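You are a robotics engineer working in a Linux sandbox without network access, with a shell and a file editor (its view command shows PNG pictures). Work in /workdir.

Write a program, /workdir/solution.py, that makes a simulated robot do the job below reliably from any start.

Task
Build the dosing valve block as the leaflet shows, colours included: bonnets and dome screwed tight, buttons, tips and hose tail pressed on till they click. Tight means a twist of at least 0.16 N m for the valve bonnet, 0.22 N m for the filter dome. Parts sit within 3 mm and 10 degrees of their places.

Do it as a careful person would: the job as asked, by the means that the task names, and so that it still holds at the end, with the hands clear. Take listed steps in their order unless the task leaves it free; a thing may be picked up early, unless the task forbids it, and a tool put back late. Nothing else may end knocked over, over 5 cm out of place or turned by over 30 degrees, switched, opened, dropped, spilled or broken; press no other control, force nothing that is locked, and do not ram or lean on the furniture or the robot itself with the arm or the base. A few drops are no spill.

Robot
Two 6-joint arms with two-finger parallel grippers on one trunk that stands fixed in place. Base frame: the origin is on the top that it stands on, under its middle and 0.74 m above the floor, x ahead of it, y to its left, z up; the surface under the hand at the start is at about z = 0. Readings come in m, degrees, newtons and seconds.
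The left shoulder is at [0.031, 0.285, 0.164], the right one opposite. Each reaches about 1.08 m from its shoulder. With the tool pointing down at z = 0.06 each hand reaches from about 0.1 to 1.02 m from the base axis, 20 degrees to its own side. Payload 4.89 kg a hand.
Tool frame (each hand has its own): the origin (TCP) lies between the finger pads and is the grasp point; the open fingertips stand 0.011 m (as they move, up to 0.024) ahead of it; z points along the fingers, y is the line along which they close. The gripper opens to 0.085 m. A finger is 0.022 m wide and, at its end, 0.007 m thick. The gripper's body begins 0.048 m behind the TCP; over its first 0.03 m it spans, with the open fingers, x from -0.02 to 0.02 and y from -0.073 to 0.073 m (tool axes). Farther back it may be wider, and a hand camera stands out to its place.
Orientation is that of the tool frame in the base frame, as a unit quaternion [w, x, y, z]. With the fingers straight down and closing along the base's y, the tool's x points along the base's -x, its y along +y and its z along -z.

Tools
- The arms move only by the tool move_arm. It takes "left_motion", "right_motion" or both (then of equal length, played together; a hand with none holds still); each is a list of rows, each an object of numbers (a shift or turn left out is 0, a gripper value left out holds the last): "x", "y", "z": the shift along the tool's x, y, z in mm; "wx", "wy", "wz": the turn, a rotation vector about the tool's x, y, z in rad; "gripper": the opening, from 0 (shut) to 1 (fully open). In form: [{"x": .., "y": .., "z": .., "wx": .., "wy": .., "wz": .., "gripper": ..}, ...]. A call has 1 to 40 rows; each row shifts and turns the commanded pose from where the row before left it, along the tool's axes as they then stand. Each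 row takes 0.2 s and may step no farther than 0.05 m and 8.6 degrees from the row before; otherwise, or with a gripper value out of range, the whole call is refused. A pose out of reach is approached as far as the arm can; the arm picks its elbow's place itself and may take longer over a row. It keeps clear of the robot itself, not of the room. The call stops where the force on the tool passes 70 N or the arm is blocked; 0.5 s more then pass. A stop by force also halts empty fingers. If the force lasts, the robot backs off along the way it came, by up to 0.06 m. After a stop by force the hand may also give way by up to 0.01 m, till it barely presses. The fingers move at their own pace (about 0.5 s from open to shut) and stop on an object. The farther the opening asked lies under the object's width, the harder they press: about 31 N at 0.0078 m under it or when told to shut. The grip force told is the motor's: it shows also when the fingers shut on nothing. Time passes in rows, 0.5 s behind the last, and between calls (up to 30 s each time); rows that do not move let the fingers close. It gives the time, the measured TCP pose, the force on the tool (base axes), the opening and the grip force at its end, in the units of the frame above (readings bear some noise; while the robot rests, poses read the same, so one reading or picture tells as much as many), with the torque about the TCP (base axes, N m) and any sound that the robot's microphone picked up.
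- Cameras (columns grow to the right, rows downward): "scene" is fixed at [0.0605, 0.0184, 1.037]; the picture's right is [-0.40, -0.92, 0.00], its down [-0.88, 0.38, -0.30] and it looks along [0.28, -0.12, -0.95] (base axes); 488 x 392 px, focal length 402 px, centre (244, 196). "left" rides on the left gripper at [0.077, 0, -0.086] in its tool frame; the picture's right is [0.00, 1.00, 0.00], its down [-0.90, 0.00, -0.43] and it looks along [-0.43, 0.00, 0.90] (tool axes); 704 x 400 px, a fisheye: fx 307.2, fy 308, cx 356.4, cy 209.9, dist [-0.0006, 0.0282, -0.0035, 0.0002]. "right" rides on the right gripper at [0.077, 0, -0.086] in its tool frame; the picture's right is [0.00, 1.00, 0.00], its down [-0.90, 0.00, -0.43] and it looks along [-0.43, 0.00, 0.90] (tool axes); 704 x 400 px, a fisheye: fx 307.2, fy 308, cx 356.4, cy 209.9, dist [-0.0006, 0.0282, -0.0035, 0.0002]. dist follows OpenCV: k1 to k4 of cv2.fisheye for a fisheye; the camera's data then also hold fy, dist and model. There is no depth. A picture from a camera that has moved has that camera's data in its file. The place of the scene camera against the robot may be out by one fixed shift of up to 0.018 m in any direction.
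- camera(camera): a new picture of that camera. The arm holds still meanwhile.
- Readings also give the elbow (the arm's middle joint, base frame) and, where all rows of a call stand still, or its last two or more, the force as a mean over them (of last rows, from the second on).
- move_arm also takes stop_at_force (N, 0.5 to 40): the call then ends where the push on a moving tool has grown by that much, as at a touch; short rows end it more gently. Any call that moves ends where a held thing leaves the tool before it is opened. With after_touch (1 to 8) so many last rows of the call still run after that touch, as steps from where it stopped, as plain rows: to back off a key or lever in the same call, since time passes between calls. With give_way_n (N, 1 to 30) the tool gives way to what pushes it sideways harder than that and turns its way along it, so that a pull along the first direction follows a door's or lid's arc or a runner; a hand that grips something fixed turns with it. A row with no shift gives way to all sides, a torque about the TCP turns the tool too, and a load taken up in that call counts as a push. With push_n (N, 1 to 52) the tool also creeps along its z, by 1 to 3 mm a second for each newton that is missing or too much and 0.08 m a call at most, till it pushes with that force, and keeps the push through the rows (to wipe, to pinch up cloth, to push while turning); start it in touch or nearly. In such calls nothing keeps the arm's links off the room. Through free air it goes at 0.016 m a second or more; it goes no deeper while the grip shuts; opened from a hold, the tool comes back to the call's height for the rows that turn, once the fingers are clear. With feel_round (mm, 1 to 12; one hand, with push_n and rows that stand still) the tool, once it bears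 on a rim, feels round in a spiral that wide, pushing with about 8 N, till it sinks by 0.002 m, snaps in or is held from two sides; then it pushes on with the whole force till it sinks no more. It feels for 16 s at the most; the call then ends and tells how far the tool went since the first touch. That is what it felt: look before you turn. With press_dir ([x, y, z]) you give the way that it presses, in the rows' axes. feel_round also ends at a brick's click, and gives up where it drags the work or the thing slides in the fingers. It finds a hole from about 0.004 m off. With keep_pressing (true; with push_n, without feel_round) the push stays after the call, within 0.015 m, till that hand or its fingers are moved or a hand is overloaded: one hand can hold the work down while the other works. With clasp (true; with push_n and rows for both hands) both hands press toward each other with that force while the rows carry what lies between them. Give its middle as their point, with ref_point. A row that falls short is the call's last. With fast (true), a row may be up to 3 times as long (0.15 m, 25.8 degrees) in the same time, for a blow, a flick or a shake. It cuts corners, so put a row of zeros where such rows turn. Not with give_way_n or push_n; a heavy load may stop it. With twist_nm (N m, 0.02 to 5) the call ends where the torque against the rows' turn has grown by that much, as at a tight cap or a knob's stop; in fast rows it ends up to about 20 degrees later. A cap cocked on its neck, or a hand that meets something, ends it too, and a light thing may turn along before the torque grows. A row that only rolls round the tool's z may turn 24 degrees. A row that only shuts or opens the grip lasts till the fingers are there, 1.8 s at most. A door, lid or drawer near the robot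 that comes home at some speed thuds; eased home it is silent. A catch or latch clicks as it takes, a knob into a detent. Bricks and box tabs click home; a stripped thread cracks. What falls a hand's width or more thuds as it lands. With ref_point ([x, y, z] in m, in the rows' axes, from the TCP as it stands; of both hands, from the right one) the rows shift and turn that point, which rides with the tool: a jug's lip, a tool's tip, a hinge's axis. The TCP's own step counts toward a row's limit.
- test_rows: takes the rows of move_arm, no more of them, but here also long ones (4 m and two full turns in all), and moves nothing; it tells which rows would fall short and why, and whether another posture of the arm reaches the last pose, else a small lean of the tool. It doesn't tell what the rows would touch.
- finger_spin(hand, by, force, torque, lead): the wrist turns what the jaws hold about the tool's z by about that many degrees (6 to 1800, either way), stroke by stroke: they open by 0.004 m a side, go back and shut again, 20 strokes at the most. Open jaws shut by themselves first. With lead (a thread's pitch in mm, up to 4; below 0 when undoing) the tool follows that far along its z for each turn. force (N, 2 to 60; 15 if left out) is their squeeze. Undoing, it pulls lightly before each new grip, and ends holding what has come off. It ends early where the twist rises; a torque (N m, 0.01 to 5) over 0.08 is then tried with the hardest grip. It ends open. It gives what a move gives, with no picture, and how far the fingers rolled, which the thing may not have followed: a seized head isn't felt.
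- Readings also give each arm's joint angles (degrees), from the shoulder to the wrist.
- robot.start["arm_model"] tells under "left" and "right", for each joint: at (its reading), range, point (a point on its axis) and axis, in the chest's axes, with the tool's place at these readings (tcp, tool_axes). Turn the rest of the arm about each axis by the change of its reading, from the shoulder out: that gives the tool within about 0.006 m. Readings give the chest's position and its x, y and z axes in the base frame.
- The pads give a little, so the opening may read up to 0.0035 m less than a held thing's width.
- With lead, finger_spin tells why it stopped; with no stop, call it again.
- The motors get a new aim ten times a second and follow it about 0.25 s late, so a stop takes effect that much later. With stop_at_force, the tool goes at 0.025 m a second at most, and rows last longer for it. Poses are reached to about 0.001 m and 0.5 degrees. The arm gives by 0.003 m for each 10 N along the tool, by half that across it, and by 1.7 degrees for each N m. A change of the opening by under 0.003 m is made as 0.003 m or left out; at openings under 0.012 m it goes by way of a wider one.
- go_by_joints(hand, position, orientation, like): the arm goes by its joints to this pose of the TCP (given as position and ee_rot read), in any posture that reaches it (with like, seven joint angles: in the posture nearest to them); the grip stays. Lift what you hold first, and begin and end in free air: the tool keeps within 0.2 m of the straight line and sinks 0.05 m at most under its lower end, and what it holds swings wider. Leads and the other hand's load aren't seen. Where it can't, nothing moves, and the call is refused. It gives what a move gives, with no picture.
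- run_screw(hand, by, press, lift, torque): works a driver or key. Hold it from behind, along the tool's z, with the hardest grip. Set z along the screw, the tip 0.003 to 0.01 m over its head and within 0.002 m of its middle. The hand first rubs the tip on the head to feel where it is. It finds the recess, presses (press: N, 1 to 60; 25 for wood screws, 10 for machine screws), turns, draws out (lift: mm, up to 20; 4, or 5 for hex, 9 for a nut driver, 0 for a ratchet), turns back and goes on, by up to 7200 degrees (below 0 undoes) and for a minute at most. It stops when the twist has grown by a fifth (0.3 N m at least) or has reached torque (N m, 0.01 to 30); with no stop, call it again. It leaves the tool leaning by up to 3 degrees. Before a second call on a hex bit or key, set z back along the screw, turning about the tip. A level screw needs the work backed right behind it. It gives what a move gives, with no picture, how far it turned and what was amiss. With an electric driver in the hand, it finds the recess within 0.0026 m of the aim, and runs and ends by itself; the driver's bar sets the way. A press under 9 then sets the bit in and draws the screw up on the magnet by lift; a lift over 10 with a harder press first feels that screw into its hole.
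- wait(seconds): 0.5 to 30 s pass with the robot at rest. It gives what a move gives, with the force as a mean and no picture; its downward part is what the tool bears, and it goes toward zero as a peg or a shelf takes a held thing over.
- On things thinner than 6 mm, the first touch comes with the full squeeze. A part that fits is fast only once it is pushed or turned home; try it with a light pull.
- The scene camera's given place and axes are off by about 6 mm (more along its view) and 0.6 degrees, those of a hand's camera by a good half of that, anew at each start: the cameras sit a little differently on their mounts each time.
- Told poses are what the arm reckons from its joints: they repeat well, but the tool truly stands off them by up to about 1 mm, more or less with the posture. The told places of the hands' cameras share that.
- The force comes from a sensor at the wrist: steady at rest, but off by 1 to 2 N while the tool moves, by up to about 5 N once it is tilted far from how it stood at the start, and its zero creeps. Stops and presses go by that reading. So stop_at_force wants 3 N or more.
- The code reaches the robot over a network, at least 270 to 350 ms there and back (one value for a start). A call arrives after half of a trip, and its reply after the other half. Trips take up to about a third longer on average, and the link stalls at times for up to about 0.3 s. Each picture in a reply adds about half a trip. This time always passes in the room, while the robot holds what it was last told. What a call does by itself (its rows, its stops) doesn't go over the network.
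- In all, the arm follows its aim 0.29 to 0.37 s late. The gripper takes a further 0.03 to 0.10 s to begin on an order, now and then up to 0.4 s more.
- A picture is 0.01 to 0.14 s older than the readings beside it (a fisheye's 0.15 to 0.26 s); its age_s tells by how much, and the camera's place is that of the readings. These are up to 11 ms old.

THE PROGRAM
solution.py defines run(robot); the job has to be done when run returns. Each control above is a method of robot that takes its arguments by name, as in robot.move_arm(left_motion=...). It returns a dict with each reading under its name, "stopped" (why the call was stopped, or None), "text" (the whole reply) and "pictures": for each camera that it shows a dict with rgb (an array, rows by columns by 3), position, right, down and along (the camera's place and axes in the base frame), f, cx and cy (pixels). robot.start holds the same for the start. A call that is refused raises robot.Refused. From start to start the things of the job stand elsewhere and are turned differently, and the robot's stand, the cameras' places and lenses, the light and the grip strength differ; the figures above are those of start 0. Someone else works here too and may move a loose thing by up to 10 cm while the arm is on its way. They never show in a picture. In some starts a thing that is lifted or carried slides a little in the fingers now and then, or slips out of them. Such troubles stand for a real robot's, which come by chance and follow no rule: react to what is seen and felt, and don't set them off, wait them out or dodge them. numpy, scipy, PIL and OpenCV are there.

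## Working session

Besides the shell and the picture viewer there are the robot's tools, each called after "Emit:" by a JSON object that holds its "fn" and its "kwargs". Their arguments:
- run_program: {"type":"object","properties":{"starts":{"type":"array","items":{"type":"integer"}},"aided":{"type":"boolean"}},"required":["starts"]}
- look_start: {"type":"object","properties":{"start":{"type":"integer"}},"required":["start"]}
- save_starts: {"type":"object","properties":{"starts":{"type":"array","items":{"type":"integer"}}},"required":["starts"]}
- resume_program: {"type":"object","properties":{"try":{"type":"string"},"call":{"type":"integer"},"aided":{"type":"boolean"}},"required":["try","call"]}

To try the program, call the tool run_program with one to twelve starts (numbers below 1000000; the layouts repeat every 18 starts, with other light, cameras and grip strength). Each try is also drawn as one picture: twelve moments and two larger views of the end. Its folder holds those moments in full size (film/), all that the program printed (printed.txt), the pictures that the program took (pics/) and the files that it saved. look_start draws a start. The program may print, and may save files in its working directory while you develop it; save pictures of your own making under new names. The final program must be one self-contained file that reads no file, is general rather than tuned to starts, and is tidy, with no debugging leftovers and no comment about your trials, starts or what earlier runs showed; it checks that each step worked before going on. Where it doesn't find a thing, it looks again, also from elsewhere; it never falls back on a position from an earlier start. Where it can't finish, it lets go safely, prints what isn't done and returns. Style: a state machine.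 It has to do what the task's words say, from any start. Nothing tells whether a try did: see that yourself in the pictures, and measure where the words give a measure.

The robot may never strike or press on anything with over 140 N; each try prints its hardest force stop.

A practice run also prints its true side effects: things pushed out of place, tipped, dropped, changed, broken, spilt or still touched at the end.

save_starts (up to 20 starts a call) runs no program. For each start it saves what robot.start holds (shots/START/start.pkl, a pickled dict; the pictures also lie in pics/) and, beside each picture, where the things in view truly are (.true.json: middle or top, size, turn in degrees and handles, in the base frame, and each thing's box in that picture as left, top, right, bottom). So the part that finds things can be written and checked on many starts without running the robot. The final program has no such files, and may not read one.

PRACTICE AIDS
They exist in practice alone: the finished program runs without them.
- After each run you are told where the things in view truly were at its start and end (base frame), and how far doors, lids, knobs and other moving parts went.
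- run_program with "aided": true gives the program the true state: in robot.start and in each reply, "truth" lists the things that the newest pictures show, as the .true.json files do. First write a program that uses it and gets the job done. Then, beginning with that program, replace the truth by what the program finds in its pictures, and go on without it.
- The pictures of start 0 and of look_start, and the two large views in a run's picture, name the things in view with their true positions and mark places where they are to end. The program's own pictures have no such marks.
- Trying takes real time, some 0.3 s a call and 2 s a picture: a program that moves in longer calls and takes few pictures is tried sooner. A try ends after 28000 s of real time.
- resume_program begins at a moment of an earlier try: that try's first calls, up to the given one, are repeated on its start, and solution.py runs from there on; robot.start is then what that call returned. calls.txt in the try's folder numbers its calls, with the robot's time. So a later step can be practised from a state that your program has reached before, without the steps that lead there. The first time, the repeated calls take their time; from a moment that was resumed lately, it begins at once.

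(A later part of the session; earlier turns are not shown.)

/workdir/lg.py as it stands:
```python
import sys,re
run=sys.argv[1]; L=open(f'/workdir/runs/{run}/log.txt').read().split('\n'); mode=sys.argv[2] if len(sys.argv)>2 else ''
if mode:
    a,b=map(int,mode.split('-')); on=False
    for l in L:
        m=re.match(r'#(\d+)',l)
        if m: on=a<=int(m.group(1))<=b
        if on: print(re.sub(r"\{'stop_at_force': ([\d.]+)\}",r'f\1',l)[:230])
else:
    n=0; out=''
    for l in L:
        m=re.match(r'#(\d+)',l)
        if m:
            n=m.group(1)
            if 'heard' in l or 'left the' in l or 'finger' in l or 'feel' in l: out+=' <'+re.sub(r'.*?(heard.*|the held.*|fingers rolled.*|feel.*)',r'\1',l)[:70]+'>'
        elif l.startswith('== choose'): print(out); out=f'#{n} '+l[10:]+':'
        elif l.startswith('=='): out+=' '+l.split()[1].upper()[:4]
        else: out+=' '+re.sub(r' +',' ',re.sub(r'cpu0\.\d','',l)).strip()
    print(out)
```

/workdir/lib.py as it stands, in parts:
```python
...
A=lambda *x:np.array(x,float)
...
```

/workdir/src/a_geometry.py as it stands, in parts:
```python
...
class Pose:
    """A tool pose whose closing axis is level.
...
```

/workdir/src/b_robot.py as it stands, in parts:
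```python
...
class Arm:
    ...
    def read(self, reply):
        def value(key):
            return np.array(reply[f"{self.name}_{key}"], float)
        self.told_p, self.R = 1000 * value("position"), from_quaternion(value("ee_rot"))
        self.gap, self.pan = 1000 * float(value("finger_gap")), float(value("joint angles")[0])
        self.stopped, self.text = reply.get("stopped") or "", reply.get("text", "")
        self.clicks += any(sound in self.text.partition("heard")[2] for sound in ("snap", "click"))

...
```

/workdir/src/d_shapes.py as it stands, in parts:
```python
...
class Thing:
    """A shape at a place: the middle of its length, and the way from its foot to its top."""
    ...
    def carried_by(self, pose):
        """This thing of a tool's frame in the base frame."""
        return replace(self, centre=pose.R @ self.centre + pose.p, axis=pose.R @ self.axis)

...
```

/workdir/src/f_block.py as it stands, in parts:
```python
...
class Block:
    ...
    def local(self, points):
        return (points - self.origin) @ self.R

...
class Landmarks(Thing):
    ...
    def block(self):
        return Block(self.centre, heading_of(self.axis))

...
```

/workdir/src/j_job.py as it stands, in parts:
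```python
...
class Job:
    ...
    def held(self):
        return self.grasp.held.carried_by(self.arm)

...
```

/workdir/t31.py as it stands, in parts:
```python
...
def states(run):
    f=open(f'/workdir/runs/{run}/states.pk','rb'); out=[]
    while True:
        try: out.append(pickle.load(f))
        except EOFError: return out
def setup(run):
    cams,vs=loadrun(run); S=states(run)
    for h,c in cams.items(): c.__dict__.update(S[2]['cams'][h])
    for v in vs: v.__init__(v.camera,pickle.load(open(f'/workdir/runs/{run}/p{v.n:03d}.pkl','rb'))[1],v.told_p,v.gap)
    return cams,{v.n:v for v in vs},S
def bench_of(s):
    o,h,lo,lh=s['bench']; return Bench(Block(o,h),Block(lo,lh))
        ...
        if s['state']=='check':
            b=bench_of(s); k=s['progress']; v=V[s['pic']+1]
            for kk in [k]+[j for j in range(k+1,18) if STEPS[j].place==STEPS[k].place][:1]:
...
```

View /workdir/v/a.png

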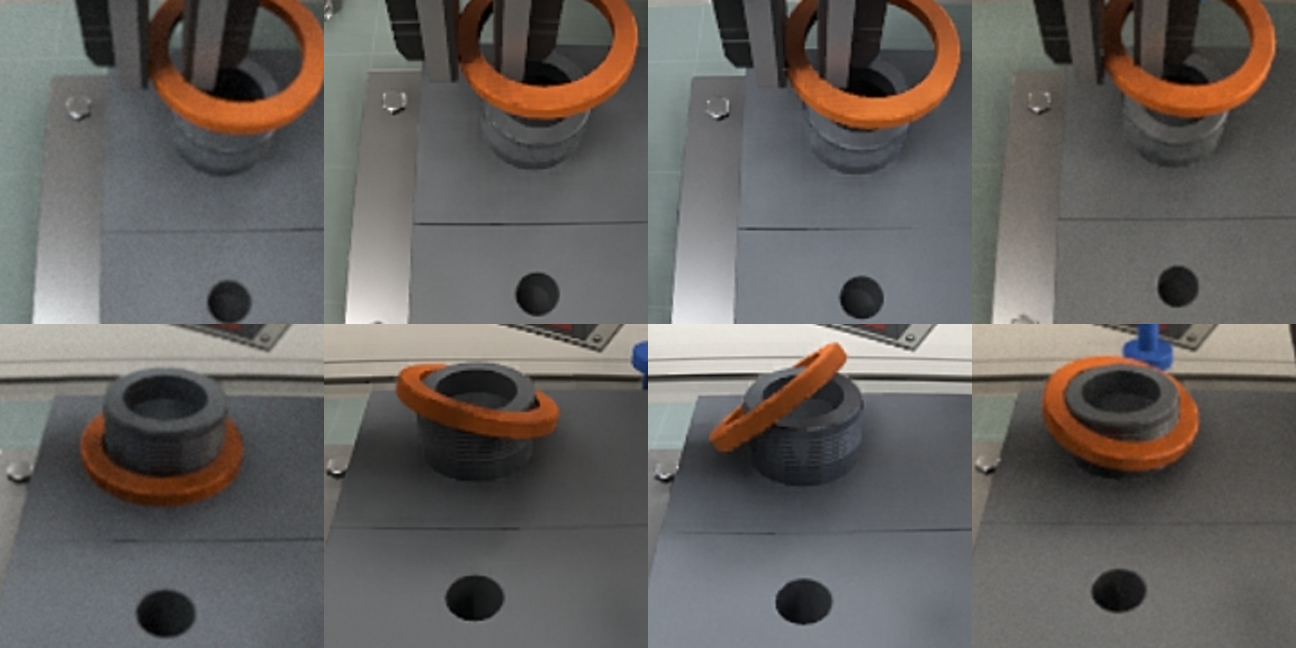

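```bash
cd /workdir && cat > sm.py <<'E'
"""summary of a run: only the odd steps in full, plus in-hand truth errors"""
import sys,re
for run in sys.argv[1:]:
    L=open(f'/workdir/runs/{run}/log.txt').read().split('\n'); steps=[]; cur=None; n=0
    for l in L:
        m=re.match(r'#(\d+)',l)
        if m:
            n=m.group(1)
            if cur is not None:
                if 'TEST' in l: cur['t']+=' <TEST '+l.split('fall short:')[1][:60]+'>'
                elif 'left the' in l or 'feel_r' in l or 'out of reach' in l or '70 N' in l or 'blocked' in l or 'thud' in l or 'crack' in l:
                    cur['t']+=' <'+re.sub(r'.*?(heard.*|the held.*|feel_r|out of reach|70 N|blocked).*',r'\1',l)[:50]+'>'; cur['odd']=True
        elif l.startswith('== choose') and '{' not in l: cur=dict(t=f'#{n} '+l[10:]+':',odd=False); steps.append(cur)
        elif cur is None: continue
        elif l.startswith('=='):
            cur['t']+=' '+l.split()[1].upper()[:4]; cur['odd']|='setback' in l
        elif 'block_now' in l:
            if float(l.split('snug')[1].split()[0])<.45: cur['t']+=' '+l.strip(); cur['odd']=True
        else:
            l=re.sub(r' +',' ',re.sub(r'cpu[01]\.\d','',l)).strip().replace('[ ','[').replace(' ]',']').replace('-0. ','0 ').replace('0. ','0 ')
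            l=re.sub(r'^(follow|examine) \S+ (hose )?\S+',r'\1',l); l=re.sub(r'^in_place .*?\) ','at ',l)
            cur['t']+=' '+l
    print('=====',run)
    for s in steps:
        if s['odd']: print(s['t'][:2200])
E
python sm.py 009_start2 009_start3 009_start9
```

```text
===== 009_start2
#68 seat (middle) : PLAN right [288.1 -99. 40.7] h0 t0.0 open 34 > [425.3 -95.2 87.2] h0 t0.0 APPR follow [287.7 -99.2 15.9] l0.0 h-101 s1.31 d[-0.4 -0.2 -0.] snug 0.77 PICK CARR AIM in_hand seat d[-0.3 0 0.] turn[0 0.9 0.] s0.97 snug 0.48 INSE <feel_r> CHEC at [0 -0.3 -0.1] lean 2.1 s1.07 snug 0.61
#147 red stem (right) : PLAN right [465. -305. 79.9] h0 t0.0 open 20 > [425.2 -185.4 121.9] h0 t0.0 APPR follow [465. -304.9 44.8] l0.0 h146 s1.10 d[0 0 -0.] snug 0.47 PICK CARR AIM in_hand stem d[-0.2 0 -0.] turn[0.1 0 0.] s0.87 snug 0.62 INSE <feel_r> CHEC at [0 -0.4 0.3] lean 0.4 s1.17 snug 0.54
#417 hose tail (left) : INSP examine [255.1 -35.3 33.2] l0.0 h133 s1.34 snug 0.44 n2 cpu3.3 PLAN right [255.1 -35.3 61.3] h0 t0.0 open 24 > [371.7 -4.8 88.] h0 t0.0 APPR follow [254.8 -34.9 33.1] l0.0 h142 s1.29 d[-0.3 0.3 -0.] snug 0.42 PICK CARR <the held thing left the tool heard: thud> LOST SEAR survey brass hose tail [339.3 -13.2 32.1] l0.0 h-15 s0.93 CHOO PLAN right [339.3 -13.2 60.2] h0 t0.0 open 24 > [371.7 -4.8 88.] h0 t-0.0 APPR follow [340.1 -13.9 32.1] l0.0 h56 s1.35 d[0.8 -0.6 0.] snug 0.41 PICK CARR AIM in_hand hose tail d[-0.3 0.1 -0.1] turn[0.1 0.8 0.] s1.12 snug 0.46 INSE PRES CHEC at [0 -0.1 1.] lean 0.7 s1.09 snug 0.41
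#483 purple tip (right) : INSP examine [334.2 -341.3 15.8] l91.5 h92 s0.95 snug 0.46 n3 cpu4.7 PLAN right [333.8 -328.2 33.8] h92 t50.0 open 25 > [354.6 -185. 85.5] h0 t-41.5 APPR follow [334.4 -340.2 15.8] l91.5 h91 s0.00 d[0.2 1. -0.] snug 0.18 INSP examine CHOO SEAR survey purple tip [427.6 -330.2 15.9] l90.5 h105 s0.92 CHOO INSP examine [427.8 -330.2 16.1] l90.2 h105 s1.38 snug 0.58 n3 cpu4.6 PLAN right [424.8 -319. 36.1] h105 t30.0 open 25 > [352.9 -185. 84.4] h0 t-60.2 APPR <TEST  row 6, 7 (row 6: the arm would meet the robot's body; short> PLAN right [424.8 -319. 36.1] h105 t30.0 open 25 > [353.6 -179.8 84.4] h-15 t-60.2 APPR follow [427.8 -330.3 16.1] l90.2 h105 s1.01 d[0 -0.1 -0.] snug 0.59 PICK CARR AIM in_hand tip d[0 0 0.1] turn[0 -0.4 0.1] s0.96 snug 0.56 INSE PRES CHEC at [0 0.1 -1.3] lean 0.9 s1.13 snug 0.44
===== 009_start3
#68 seat (middle) : PLAN right [206.3 -180.2 40.5] h0 t0.0 open 34 > [425. -95.6 87.] h0 t0.0 APPR follow [206.4 -180.2 15.6] l0.0 h7 s1.28 d[0.1 0 -0.] snug 0.70 PICK CARR AIM in_hand seat d[-0.2 0 0.] turn[0 6.2 0.] s0.93 snug 0.60 INSE <feel_r> CHEC at [0 0 2.] lean 1.2 s0.80 snug 0.44
#87 seat (right) : PLAN left [304.5 114.9 40.5] h0 t0.0 open 34 > [425. -185.4 87.] h0 t0.0 APPR follow [304.4 114.9 15.6] l0.0 h-40 s1.26 d[-0.1 0 -0.] snug 0.67 PICK CARR AIM in_hand seat d[0.2 0 0.1] turn[0 0.3 0.] s0.86 snug 0.53 INSE <feel_r> CHEC at [0 0.2 0.1] lean 2.0 s1.13 snug 0.52
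#108 filter (left) : PLAN right [218.2 -272.9 57.6] h0 t0.0 open 32 > [424.5 -5.5 104.6] h0 t0.0 APPR <TEST  row 3 (row 3: the arm would meet the robot's body; short by> <TEST  row 3 (row 3: the arm would meet the robot's body; short by> <TEST  row 3 (row 3: the arm would meet the robot's body; short by> <TEST  row 3 (row 3: the arm would meet the robot's body; short by> PLAN right [218.2 -272.9 57.6] h15 t0.0 open 32 > [424.5 -5.5 104.6] h0 t0.0 APPR <TEST  row 3 (row 3: the arm would meet the robot's body; short by> <TEST  row 3 (row 3: the arm would meet the robot's body; short by> <TEST  row 3 (row 3: the arm would meet the robot's body; short by> <TEST  row 3 (row 3: the arm would meet the robot's body; short by> PLAN right [218.2 -272.9 57.6] h-15 t0.0 open 32 > [424.5 -5.5 104.6] h0 t0.0 APPR <TEST  row 1, 2 (row 1: the arm would meet the robot's body; short> PLAN right [218.2 -272.9 57.6] h75 t0.0 open 32 > [424.5 -5.5 104.6] h0 t0.0 APPR follow [218.7 -273. 29.7] l0.0 h-0 s1.03 d[0.5 -0.2 0.] snug 0.59 PICK INSP <TEST  row 3, 4, 5, 6 (row 3: the arm would meet the robot's body;> examine [218.6 -273. 29.7] l0.0 h119 s1.12 snug 0.71 n2 cpu2.5 PLAN right [218.6 -273. 57.7] h30 t0.0 open 32 > [424.5 -5.5 104.6] h0 t-0.0 APPR <TEST  row 1 (row 1: the arm would meet the robot's body; short by> PLAN right [218.6 -273. 57.7] h-75 t0.0 open 32 > [424.5 -5.5 104.6] h0 t0.0 APPR follow [218.7 -272.9 29.7] l0.0 h99 s1.26 d[0.1 0.1 -0.] snug 0.74 PICK INSP <TEST  row 3, 4, 5 (row 3: the arm would meet the robot's body; sh> examine [218.7 -273.1 29.7] l0.0 h78 s1.15 snug 0.67 n2 cpu2.4 PLAN right [218.7 -273.1 57.6] h75 t0.0 open 32 > [424.5 -5.5 104.6] h0 t-0.0 APPR follow [218.6 -273.2 29.7] l0.0 h60 s1.10 d[-0.1 -0.1 0.] snug 0.59 PICK INSP examine [218.7 -273. 29.7] l0.0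 h20 s1.07 snug 0.48 n2 cpu2.1 PLAN right [218.7 -273. 57.6] h90 t0.0 open 32 > [424.5 -5.5 104.6] h0 t-0.0 APPR follow [218.5 -273.1 29.7] l0.0 h34 s1.13 d[-0.2 -0.1 0.] snug 0.56 PICK INSP examine [218.5 -273. 29.9] l0.0 h-61 s1.08 snug 0.57 n2 cpu2.6 PLAN right [218.5 -273. 57.8] h60 t0.0 open 32 > [424.5 -5.5 104.6] h0 t0.0 APPR <TEST  row 1 (row 1: the arm would meet the robot's body; short b
#287 spring (right) : INSP examine [464.3 -374.3 18.7] l0.0 h101 s0.75 snug 0.30 n2 cpu3.0 PLAN right [464.3 -374.3 40.7] h0 t0.0 open 26 > [424.8 -185.4 119.7] h0 t0.0 APPR follow [465.1 -374.4 18.6] l0.0 h86 s0.49 d[0.8 -0.1 -0.] snug 0.41 INSP examine [464.7 -375. 18.7] l0.0 h59 s0.73 snug 0.40 n2 cpu3.0 PLAN right [464.7 -375. 40.8] h15 t0.0 open 26 > [424.8 -185.4 119.7] h0 t-0.0 APPR follow [464.8 -374.7 18.7] l0.0 h121 s1.00 d[0.1 0.4 -0.] snug 0.40 PICK CARR AIM in_hand spring d[-0.4 -0.1 -0.1] turn[0.1 0 0.] s1.23 snug 0.44 INSE CHEC at [0 0 1.3] lean 1.1 s0.61 snug 0.41
#448 red button (right) : PLAN right [278.7 -395.4 37.2] h0 t12.0 open 38 > [428.4 -185.5 138.4] h0 t12.0 APPR follow [273.9 -393.7 17.5] l0.0 h17 s0.00 d[-0.6 1.7 -0.] snug 0.06 INSP <TEST  row 3, 4 (row 3: the arm would meet the robot's body; short> <TEST  row 4 (row 4: the arm would meet the robot's body; short by> <TEST  row 4 (row 4: the arm would meet the robot's body; short by> <TEST  row 4 (row 4: the arm would meet the robot's body; short by> <TEST  row 2, 3 (row 2: the arm would meet the robot's body; short> <TEST  row 3 (row 3: the arm would meet the robot's body; short by> <TEST  row 3 (row 3: the arm would meet the robot's body; short by> <TEST  row 3 (row 3: the arm would meet the robot's body; short by> examine None CHOO SEAR survey red button [342.3 -407.3 16.6] l0.0 h171 s1.36 CHOO PLAN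 right [342.3 -407.3 36.7] h60 t0.0 open 38 > [424.3 -185.5 138.8] h0 t0.0 APPR follow [342.2 -407. 16.5] l0.0 h170 s1.37 d[-0.1 0.3 -0.] snug 0.77 PICK CARR AIM in_hand button d[-0.3 0 -0.2] turn[0 -0.7 -0.] s1.00 snug 0.64 INSE CHEC at [0 -0.2 0.2] lean 0.3 s1.12 snug 0.52
#535 hose tail (left) : INSP examine [254.8 -35.7 33.2] l0.0 h-28 s1.26 snug 0.41 n2 cpu2.8 PLAN right [254.8 -35.7 61.3] h0 t0.0 open 24 > [371.9 -5.2 87.8] h0 t-0.0 APPR follow [254.6 -35.3 33.2] l0.0 h-139 s1.32 d[-0.2 0.4 -0.] snug 0.38 PICK CARR AIM in_hand hose tail d[0.2 0.1 0.] turn[0.1 1.7 0.] s1.39 snug 0.52 INSE <feel_r> PRES CHEC at [0 0.1 0.9] lean 1.1 s1.13 snug 0.42
#583 purple tip (right) : INSP examine [205.6 -128.8 16.1] l89.9 h177 s1.48 snug 0.56 n3 cpu4.7 PLAN right [192.5 -128.2 35.6] h177 t35.0 open 25 > [353. -185.9 85.8] h0 t-54.9 APPR follow [205.9 -129. 16.1] l89.9 h178 s1.13 d[0.3 -0.1 -0.] snug 0.58 PICK CARR AIM in_hand tip d[0 0 -0.] turn[0.1 0.1 -0.1] s0.81 snug 0.41 INSE PRES CHEC at [0 1. 2.7] lean 3.1 s0.77 snug 0.36 CHEC at [-0.1 0.7 2.5] lean 1.5 s0.62 snug 0.31 PRES CHEC at [-0.2 0.5 -1.1] lean 0.8 s1.05 snug 0.41
===== 009_start9
#68 seat (middle) : PLAN left [305.1 114.5 40.7] h0 t0.0 open 34 > [425.3 -95.4 87.2] h0 t0.0 APPR follow [304.8 114.4 15.8] l0.0 h157 s1.32 d[-0.3 -0.1 -0.] snug 0.76 PICK CARR AIM in_hand seat d[0.3 0 0.1] turn[0 0 0.] s0.94 snug 0.54 INSE <feel_r> CHEC at [0 -0.5 -0.1] lean 2.0 s1.09 snug 0.65
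#89 seat (right) : PLAN left [212.5 -98.8 40.7] h0 t0.0 open 34 > [425.4 -185.5 87.2] h0 t0.0 APPR follow [212.6 -98.6 15.8] l0.0 h107 s1.32 d[0.1 0.2 -0.] snug 0.79 PICK CARR AIM in_hand seat d[-0.5 0 0.2] turn[0 5.2 0.] s0.89 snug 0.59 INSE <feel_r> CHEC at [0 -0.1 0.] lean 1.5 s1.08 snug 0.68
#108 filter (left) : PLAN right [242.4 -300.7 58.5] h0 t0.0 open 32 > [424.8 -5.7 104.8] h0 t0.0 APPR <TEST  row 3 (row 3: the arm would meet the robot's body; short by> <TEST  row 3 (row 3: the arm would meet the robot's body; short by> <TEST  row 3 (row 3: the arm would meet the robot's body; short by> <TEST  row 3 (row 3: the arm would meet the robot's body; short by> PLAN right [242.4 -300.7 58.5] h15 t0.0 open 32 > [424.8 -5.7 104.8] h0 t0.0 APPR <TEST  row 1 (row 1: the arm would meet the robot's body; short by> PLAN right [242.4 -300.7 58.5] h30 t0.0 open 32 > [424.8 -5.7 104.8] h0 t0.0 APPR follow [242.4 -301.1 30.6] l0.0 h99 s1.10 d[-0.1 -0.4 0.] snug 0.74 PICK CARR AIM in_hand filter d[0.1 -0.1 -0.] turn[0 0.5 -0.] s0.69 snug 0.66 INSE <feel_r> CHEC at [0 0 0.5] lean 1.0 s0.89 snug 0.71
#407 hose tail (left) : INSP examine [255.5 -35.7 33.2] l0.0 h3 s1.26 snug 0.42 n2 cpu3.4 PLAN right [255.5 -35.7 61.3] h0 t0.0 open 24 > [371.6 -5.9 87.9] h0 t-0.0 APPR follow [255.3 -35.7 33.2] l0.0 h15 s1.35 d[-0.2 0 -0.] snug 0.44 PICK CARR AIM in_hand hose tail d[0.4 0 0.] turn[0 2. -0.] s1.30 snug 0.48 INSE <feel_r> PRES CHEC at [0 0.1 1.] lean 1.0 s1.15 snug 0.45
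```

```bash
cd /workdir && cat > t32.py <<'E'
"""in-hand estimates against truth"""
from t31 import *
def tr(v,p,name):
    c=[t for t in v.truth or [] if name.split()[-1] in t['name']]
    return min(c,key=lambda t:np.linalg.norm(1000*A(*t['centre'])-p),default=None)
for run in sys.argv[1:]:
    cams,V,S=setup(run); print('==',run)
    for s,nx in zip(S,S[1:]):
        if s['state']=='aim' and nx['held']:
            v=V[s['pic']+1]; sh=SHAPES[s['held'][0]]
            class P: p=v.tool_p; R=v.tool_R
            a=Thing(sh,*s['held'][1:]).carried_by(P); b=Thing(sh,*nx['held'][1:]).carried_by(P); t=tr(v,a.centre,sh.name)
            if not t: print(v.n,sh.name,'no truth'); continue
            c=1000*A(*t['centre']); d0=(c-a.centre)@P.R; d1=(c-b.centre)@P.R
            odd=abs(d0).max()>1.6 or abs(d1).max()>1.6 or abs(t['tilt']-a.lean)>2.5 or abs(t['tilt']-b.lean)>2.5
            if odd: print(v.n,sh.name,'true-picked',d0.round(1),'true-seen',d1.round(1),'tilt true %d picked %.1f seen %.1f'%(t['tilt'],a.lean,b.lean))
E
export OMP_NUM_THREADS=1; python t32.py 009_start2 009_start3 009_start9 008_start0 008_start1
```

```text
== 009_start2
42 spring true-picked [ 0.1  0.3 -1. ] true-seen [ 1.7  0.3 -1.6] tilt true 0 picked 0.1 seen 0.1
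52 dome no truth
91 hose tail no truth
== 009_start3
27 seat true-picked [-0.5  0.3 -0.5] true-seen [-0.3  0.4 -0.5] tilt true 0 picked 0.2 seen 6.0
75 dome no truth
84 bonnet true-picked [-2.2  0.3  0.8] true-seen [-1.4  0.4  0.7] tilt true 0 picked 0.6 seen 1.4
111 hose tail no truth
== 009_start9
30 seat true-picked [-0.8  0.3 -0.7] true-seen [-0.2  0.3 -0.9] tilt true 0 picked 0.1 seen 5.2
52 dome no truth
71 button true-picked [-0.3  0.3  0. ] true-seen [-0.4  0.5  1.1] tilt true 0 picked 0.3 seen 4.3
85 hose tail no truth
== 008_start0
44 spring true-picked [-0.6  0.  -0.3] true-seen [-0.3 -0.  -0.2] tilt true 0 picked 0.1 seen 5.9
52 dome no truth
80 hose tail no truth
== 008_start1
52 spring true-picked [-0.  -0.3 -1.1] true-seen [ 0.8 -0.5 -1. ] tilt true 1 picked 0.2 seen 22.7
53 spring true-picked [ 1.4 -0.2 -1.1] true-seen [ 1.6 -0.3 -1.1] tilt true 22 picked 0.1 seen 1.0
```

```bash
cd /workdir && python lg.py 009_start3 108-215 | grep -v "^==\| pic \|follow\|examine" | cut -c1-215 | sed 's/right hand out of reach, approached as far as the arm can/OOR/; s/the arm would meet the robot.s body/BODY/; s/right hand would fall short//' | head -75
```

```text
    in_place seat (right) [0.  0.2 0.1] lean 2.0 s1.13 snug 0.52 cpu0.0
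     right [ 218.2 -272.9   57.6] h0 t0.0 open 32 > [424.5  -5.5 104.6] h0 t0.0 
#110 466/233s move_a l [480.7 500.5 360.7] F [ 0.2  0.4 -0.5] Tz 0.01 g 85.1/0   
#111 TEST : row 3 (row 3: BODY; short by 0.009 m and 0.0 degrees; no clear posture reaches the last pose from here; it does with the tool turned by [-15.0, 0
#112 TEST : row 3 (row 3: BODY; short by 0.009 m and 0.0 degrees; no clear posture reaches the last pose from here; it does with the tool turned by [-15.0, 0
#113 TEST : row 3 (row 3: BODY; short by 0.009 m and 0.0 degrees; no clear posture reaches the last pose from here; it does with the tool turned by [-15.0, 0
#114 TEST : row 3 (row 3: BODY; short by 0.009 m and 0.0 degrees; no clear posture reaches the last pose from here; it does with the tool turned by [-15.0, 0
     right [ 218.2 -272.9   57.6] h15 t0.0 open 32 > [424.5  -5.5 104.6] h0 t0.0 
#115 TEST : row 3 (row 3: BODY; short by 0.009 m and 0.0 degrees; no clear posture reaches the last pose from here; it does with the tool turned by [-14.0, -
#116 TEST : row 3 (row 3: BODY; short by 0.009 m and 0.0 degrees; no clear posture reaches the last pose from here; it does with the tool turned by [-14.0, -
#117 TEST : row 3 (row 3: BODY; short by 0.009 m and 0.0 degrees; no clear posture reaches the last pose from here; it does with the tool turned by [-14.0, -
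#118 TEST : row 3 (row 3: BODY; short by 0.009 m and 0.0 degrees; no clear posture reaches the last pose from here; it does with the tool turned by [-14.0, -
     right [ 218.2 -272.9   57.6] h-15 t0.0 open 32 > [424.5  -5.5 104.6] h0 t0.0 
#120 477/240s move_a r [ 215.9 -272.6  105.5] F [0.7 0.3 0.3] Tz -0.01 g 31.8/0   
#121 TEST : row 1, 2 (row 1: BODY; short by 0.048 m and 0.0 degrees; another posture of the arm reaches the last pose)
     right [ 218.2 -272.9   57.6] h75 t0.0 open 32 > [424.5  -5.5 104.6] h0 t0.0 
#123 482/246s move_a r [ 218.3 -273.   103.2] F [ 0.8 -0.3  0.5] Tz 0.01 g 31.8/0   
#126 489/251s move_a r [ 218.5 -273.3   60.1] F [ 1.  -0.1  0.3] Tz 0.01 g 31.8/0 f4.5  
#127 490/252s move_a r [ 218.5 -273.3   60.1] F [ 1.1 -0.2  0.3] Tz 0.01 g 31.8/0   
#128 492/254s move_a r [ 218.9 -273.4  105.1] F [ 0.8 -0.1 -0.3] Tz -0.02 g 31.8/0   
#129 TEST : row 3, 4, 5, 6 (row 3: BODY; short by 0.001 m and 21.0 degrees; another posture of the arm reaches the last pose)
#131 499/261s move_a r [ 216.9 -269.2   77.1] F [ 1.1 -0.7  0.2] Tz -0.01 g 85.1/0   
#134 507/267s move_a r [ 223.5 -269.7   76.2] F [ 0.9 -0.5  0.2] Tz -0.01 g 85.1/0   
     right [ 218.6 -273.    57.7] h30 t0.0 open 32 > [424.5  -5.5 104.6] h0 t-0.0 
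#137 522/273s move_a r [ 219.  -273.1  102.4] F [ 0.9 -0.2 -0.3] Tz -0.02 g 31.8/0   
#138 TEST : row 1 (row 1: BODY; short by 0.025 m and 0.0 degrees; another posture of the arm reaches the last pose)
     right [ 218.6 -273.    57.7] h-75 t0.0 open 32 > [424.5  -5.5 104.6] h0 t0.0 
#140 529/279s move_a r [ 219.1 -273.3  102.4] F [ 0.6 -0.2  0.3] Tz -0.01 g 31.8/0   
#143 535/284s move_a r [ 218.3 -273.2   60.5] F [ 0.6 -0.1  0.2] Tz -0.01 g 31.8/0 f4.5  
#144 537/285s move_a r [ 218.3 -273.2   60.5] F [ 0.7 -0.1  0. ] Tz -0.01 g 31.8/0   
#145 538/287s move_a r [ 218.1 -273.3  104.7] F [0.9 0.  0. ] Tz -0.01 g 31.8/0   
#147 541/290s move_a r [ 221.8 -278.    77.4] F [ 0.9 -0.1  0.2] Tz -0.01 g 85.1/0   
#149 TEST : row 3, 4, 5 (row 3: BODY; short by 0.002 m and 23.0 degrees; another posture of the arm reaches the last pose)
#151 549/296s move_a r [ 223.7 -269.5   77.3] F [0.9 0.  0.3] Tz 0.02 g 85.1/0   
     right [ 218.7 -273.1   57.6] h75 t0.0 open 32 > [424.5  -5.5 104.6] h0 t-0.0 
#154 566/302s move_a r [ 218.8 -272.8  102.6] F [ 0.8  0.1 -0.4] Tz -0.01 g 31.8/0   
#157 572/307s move_a r [ 218.5 -272.9   60.1] F [ 0.6 -0.4  0.7] Tz -0.02 g 31.8/0 f4.5  
#158 573/309s move_a r [ 218.5 -272.9   60.1] F [ 0.5 -0.5  0.8] Tz -0.01 g 31.8/0   
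#159 575/310s move_a r [ 218.3 -273.1  104.9] F [ 0.8 -0.2 -0.6] Tz -0.02 g 31.8/0   
#161 582/316s move_a r [ 223.5 -275.8   77.2] F [ 1.  -0.2  0.2] Tz 0.00 g 84.7/0   
#164 592/322s move_a r [ 221.8 -268.    77.1] F [ 0.9 -0.3  0.2] Tz 0.00 g 84.7/0   
     right [ 218.7 -273.    57.6] h90 t0.0 open 32 > [424.5  -5.5 104.6] h0 t-0.0 
#167 602/328s move_a r [ 218.8 -272.8  102.7] F [ 0.6 -0.2 -0.2] Tz 0.01 g 32.5/0   
#170 610/333s move_a r [ 219.  -272.8   60.4] F [ 0.5 -0.3  0.4] Tz 0.01 g 32.5/0 f4.5  
#171 612/334s move_a r [ 219.  -272.8   60.4] F [ 0.6 -0.1 -0.1] Tz 0.00 g 32.5/0   
#172 615/336s move_a r [ 219.  -272.9  105.1] F [ 0.4 -0.4 -0.5] Tz 0.00 g 32.5/0   
#174 623/342s move_a r [ 223.7 -275.7   77.4] F [ 0.9  0.1 -0.2] Tz 0.01 g 85.1/0   
#177 631/349s move_a r [ 220.8 -267.8   77.4] F [ 0.7 -0.4  0.1] Tz 0.00 g 85.1/0   
     right [ 218.5 -273.    57.8] h60 t0.0 open 32 > [424.5  -5.5 104.6] h0 t0.0 
#180 645/354s move_a r [ 218.3 -272.5  103. ] F [ 0.9 -0.3 -0.2] Tz 0.00 g 32.5/0   
#181 TEST : row 1 (row 1: BODY; short by 0.004 m and 0.0 degrees; another posture of the arm reaches the last pose)
     right [ 218.5 -273.    57.8] h90 t0.0 open 32 > [424.5  -5.5 104.6] h0 t0.0 
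#183 649/357s move_a r [ 218.2 -273.1  102.7] F [ 0.9 -0.3 -0.4] Tz 0.01 g 32.5/0   
#186 655/362s move_a r [ 219.1 -273.4   60.6] F [ 1.2 -0.1 -0.2] Tz 0.00 g 32.5/0 f4.5  
#187 656/363s move_a r [ 219.1 -273.4   60.6] F [ 0.9 -0.1 -0.1] Tz 0.00 g 32.5/0   
#188 658/365s move_a r [ 218.7 -273.4  105. ] F [ 0.8 -0.1 -0.4] Tz -0.02 g 32.5/0   
#190 665/372s move_a r [ 223.6 -276.    78. ] F [ 0.6 -0.2 -0.1] Tz 0.00 g 84.7/0   
#193 672/378s move_a r [ 221.8 -268.    77.5] F [ 0.8 -0.3 -0.1] Tz 0.01 g 84.7/0   
     right [ 218.7 -273.    57.6] h45 t0.0 open 32 > [424.5  -5.5 104.6] h0 t0.0 
#196 686/384s move_a r [ 218.7 -272.7  102.9] F [ 1.  -0.2 -0.3] Tz -0.02 g 31.8/0   
#199 692/388s move_a r [ 218.6 -273.4   60.2] F [ 0.9 -0.6  0.1] Tz -0.01 g 31.8/0 f4.5  
#200 693/390s move_a r [ 218.6 -273.4   60.3] F [ 0.8 -0.6  0.3] Tz -0.01 g 31.8/0   
#201 695/392s move_a r [ 218.8 -273.6  104.9] F [ 1.  -0.1 -0.4] Tz -0.01 g 31.8/0   
#203 699/396s move_a r [ 224.  -275.9   77.5] F [ 1.2 -0.2  0.1] Tz 0.00 g 85.1/0   
#206 706/403s move_a r [ 221.1 -267.7   77.4] F [ 0.7 -0.3  0.1] Tz -0.01 g 85.1/0   
     right [ 218.9 -273.    57.6] h-30 t0.0 open 32 > [424.5  -5.5 104.6] h0 t-0.0 
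#209 729/411s move_a r [ 218.8 -272.3  102.7] F [ 0.7 -0.1  0.4] Tz -0.02 g 31.8/0   
#212 736/416s move_a r [ 218.7 -273.4   59.8] F [ 0.9 -0.4  0.2] Tz 0.01 g 31.8/0 f4.5  
#213 739/418s move_a r [ 218.8 -273.4   59.9] F [ 0.9 -0.5  0.7] Tz 0.02 g 20.3/28   
#214 742/420s move_a r [ 219.  -273.5  104. ] F [ 0.3 -0.3 -0.3] Tz -0.02 g 20.3/28   
```

```bash
cd /workdir && cat > t33.py <<'E'
"""where the part's foot was, against the hole, at each move of the insertions"""
from t31 import *
import re
for run in sys.argv[1:]:
    S=states(run); L={}
    for l in open(f'/workdir/runs/{run}/log.txt'):
        m=re.match(r'#(\d+) \S+ move_a (.) \[(.*?)\] F \[(.*?)\](.*)',l)
        if m: L[int(m.group(1))]=(m.group(2),A(*map(float,m.group(3).split())),m.group(5))
    for s,nx in zip(S,S[1:]):
        if s['state']=='insert':
            st=STEPS[s['progress']]; b=bench_of(s); out=''
            for c in range(s['calls']+1,nx['calls']+1):
                if c not in L: continue
                h,p,rest=L[c]; p=p+s['cams'][{'l':'left','r':'right'}[h]]['offset']; hc,ha=s['held'][1:3]
                tilt=np.degrees(np.arctan2(ha[0],-ha[2])); q=b.block.local(p+Pose(p,0,tilt).R@hc)-[st.x,st.y,st.shape.height/2]
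                out+=' %s%s'%(q.round(1),'T' if 'TOUCH' in rest else 'FR' if 'feel_r' in rest else '')
                if 'stop_at' not in rest and 'push' not in rest: break
            print(h,'%-12s'%st.shape.name,re.sub(' +',' ',out).replace('[ ','[').replace(' ]',']'))
E
python t33.py 009_start9 009_start3 009_start2 | cut -c1-150
```

```text
r gasket        [0. -0.5 22.1] [0.2 -0.4 19.6]T [0.2 -0.4 19.6]
l seat          [0.3 0.1 20.3] [0.1 0.3 16.1]T [-2.1 -0.7 7.9]FR [-2.1 -1. 7.9] [-2.1 -0.9 7.9]
l seat          [0.1 -0. 20.1] [-0.3 -0.1 14.5]T [-2.4 -0.9 8.9]FR [-2. -0. 8.8]T [-2. -0.1 8.8]
r filter        [0.6 -0.5 21.8] [0.1 -0.2 17.3]T [0.5 0. 10.2]FR [0.5 0. 10.2]T [0.5 0. 10.2]
r stem          [0.2 0.1 28.6] [0.2 0.1 -0.1]T [0.2 0.1 -0.1]T [0.2 0.1 -0.2]
r stem          [-0.3 -0.5 27.9] [0.1 -0.4 -0.2]T [0.1 -0.4 -0.2]T [0.2 -0.3 -0.2]
r spring        [0.1 0.1 75.7] [0.4 0.2 29.5] [0.4 0.2 29.5]
l spring        [-0.1 -0. 76.4] [-0.1 -0.2 29.9] [-0.1 -0. 28.6]
l dome          [-0.6 0. 56.2] [-0.5 0.2 9.7]T
r bonnet        [0.2 -0.1 76.6] [0.5 -0. 6.5]T
l bonnet        [-0.8 0.1 76.2] [-0.3 0. 6.6]T
l button        [1. 0.4 77.1] [0.9 0.3 65.2]T [0.9 -0.4 64.]T [-0. -0. 64.]
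r button        [-0.8 0.3 75.9] [-0.3 0.2 65.9]T [0.6 -0.2 64.3]T [-0.1 0.1 64.4]
l nozzle        [-0.2 0.6 4.7] [-0. 0.4 -16.6]T [-0. 0.4 -16.6]T [0.8 0.3 -16.8]
r nozzle        [0.1 0.3 4.3] [-0.1 0.5 -17.7] [0.1 0.6 -18.]T [0.1 0.5 -18.]
r hose tail     [0.2 -0.4 4.5] [0.2 -0.2 2.7]T [-0.1 1.2 -7.6]FR [0.2 0.7 -7.6]T [-1. 1.1 -7.7]
r tip           [-0.1 0.6 21.9] [0.2 0.5 14.]T [0.6 0.6 7.2]T [0.6 0.6 7.2]
r tip           [-0.3 -0.1 22.1] [0.1 -0.1 14.8]T [-0.3 0.2 12.3]T [-0.5 0.1 11.9]
r gasket        [0.3 0.1 22.] [0.4 0.2 20.8]T [0.3 0.2 20.7]
r seat          [-0.1 0.2 20.] [0.1 0. 14.7]T [-0.9 0.3 11.6]FR [-1. 0.4 11.5]T [-1. 0.4 11.5]
l seat          [0.4 0.1 20.3] [-0.5 0.2 14.7]T [-2. 2. 10.2]FR [-1.6 1.5 10.] [-1.6 1.4 10.]
r filter        [0.4 -0. 22.2] [-0. 0.4 16.5]T [0.3 -0.1 10.1]FR [0.4 -0. 10.1]T [0.3 -0. 10.]
r stem          [0.2 0.1 28.5] [-0.1 0.6 0.5]T [-0.1 0.6 0.5]T [-0.1 0.6 0.5]
r stem          [0.2 -0.5 28.3] [-0.2 -0.1 0.]T [-0.1 -0.1 0.]T [-0.1 -0.1 0.]
l spring        [0.4 0.3 76.6] [0.4 0.2 30.2] [0.4 0.2 30.2]
r spring        [-0.1 0. 76.2] [0.1 0.3 29.9]T [0.1 0.3 29.9]
l dome          [-0.6 0.2 56.3] [-0.7 0. 9.2]T
r bonnet        [-0.2 -0.5 76.1] [-0.6 0.2 6.6]T
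l bonnet        [-0.3 -0.3 76.1] [-0.4 0.1 6.7]T
l button        [-0.1 0.2 76.2] [0.1 -0. 64.9]T [0.1 0.1 63.9]T [-0.7 0.3 63.7]
r button        [0. -0.2 76.5] [0.4 -0.1 64.7]T [0.4 -0.2 63.8]T [0.2 -0.2 63.6]
l nozzle        [-0. 0.2 4.6] [-0.1 -0.1 -16.7]T [-0. -0.2 -16.7]T [-0. -0.2 -16.8]
r nozzle        [-0.1 -0.3 4.] [-0.3 -0.4 -16.9]T [-0.3 -0.4 -16.9]T [-0.3 -0.4 -17.]
r hose tail     [0.6 0.2 3.7] [0.6 0.2 3.6]T [-1.3 -0.2 -7.1]FR [-0.5 0.5 -7.1]T [-0.8 -0.3 -7.3]
r tip           [-0.4 -0.2 21.6] [0.2 0.2 14.6]T [0.1 0.4 7.1] [0.1 0.5 7.3]
r tip           [-0.2 -0. 22.4] [-0.4 0.1 15.9]T [-0.3 -0. 12.6]T [-0.4 -0. 12.6]
r gasket        [0.7 -0.4 22.1] [-0.5 -0.8 19.2]T [-0.5 -0.8 19.2]
r seat          [0.3 0.2 20.] [0.9 0.4 15.3]T [-1.7 -0.7 8.7]FR [-1.7 -0.5 8.7]T [-1.7 -0.5 8.6]
l seat          [0.4 0.3 19.7] [0.7 0.1 10.]T [0.8 0.2 10.]T [0.8 0.2 9.9]
r filter        [-0.4 -0.4 21.7] [-0.3 -0.3 10.1]T [-0.2 -0.3 10.1]T [-0.2 -0.3 10.1]
l stem          [0.4 0.6 28.4] [0.3 0.4 0.]T [0.3 0.4 0.]T [0.2 0.5 0.]
r stem          [-0.4 0.1 28.4] [-0.6 0.2 24.]T [-0.3 -0.8 -0.1]FR [-0.1 -0.5 -0.2]T [-0.1 -0.4 -0.2]
r spring        [0.6 0.4 76.2] [0.5 0.3 28.6] [0.7 0.4 27.5]
l spring        [0.2 -0.1 76.3] [0.2 0. 30.4]T [0.2 0. 30.3]
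l dome          [0.5 0.5 56.5] [-0.2 0.4 9.3]T
r bonnet        [-0.6 -0.6 76.7] [0.1 -0.1 6.3]T
l bonnet        [0.2 -0.3 76.] [0.7 -0.1 6.]T
l button        [0.6 -0.2 76.9] [0.4 -0.1 65.4]T [0.8 -0.1 64.1]T [0.8 -0.1 64.]
r button        [0.4 -0.1 76.7] [0.8 0. 64.4]T [1.5 -0.5 62.9]T [1.5 -0.5 62.9]
l nozzle        [0.6 -0.6 4.1] [0.5 -0.7 -16.5]T [0.5 -0.7 -16.5]T [0.5 -0.7 -16.5]
r nozzle        [-0.1 -0.1 4.4] [0.2 0.1 -17.1]T [0.3 0.1 -17.1]T [0.3 0.1 -17.1]
r hose tail     [0.1 0.3 4.4] [0. 0.1 -7.8]T [0.4 0.3 -8.]T [0.4 0.3 -8.1]
r tip           [-0.5 -0.2 22.2] [-0.4 -0.3 15.2]T [0.3 0.6 8.2]T [-0.3 -0.2 8.1]
r tip           [1.1 5.1 22.4] [0.8 5. 15.3]T [0.8 5.2 13.4]T [0.7 5.2 13.3]
```

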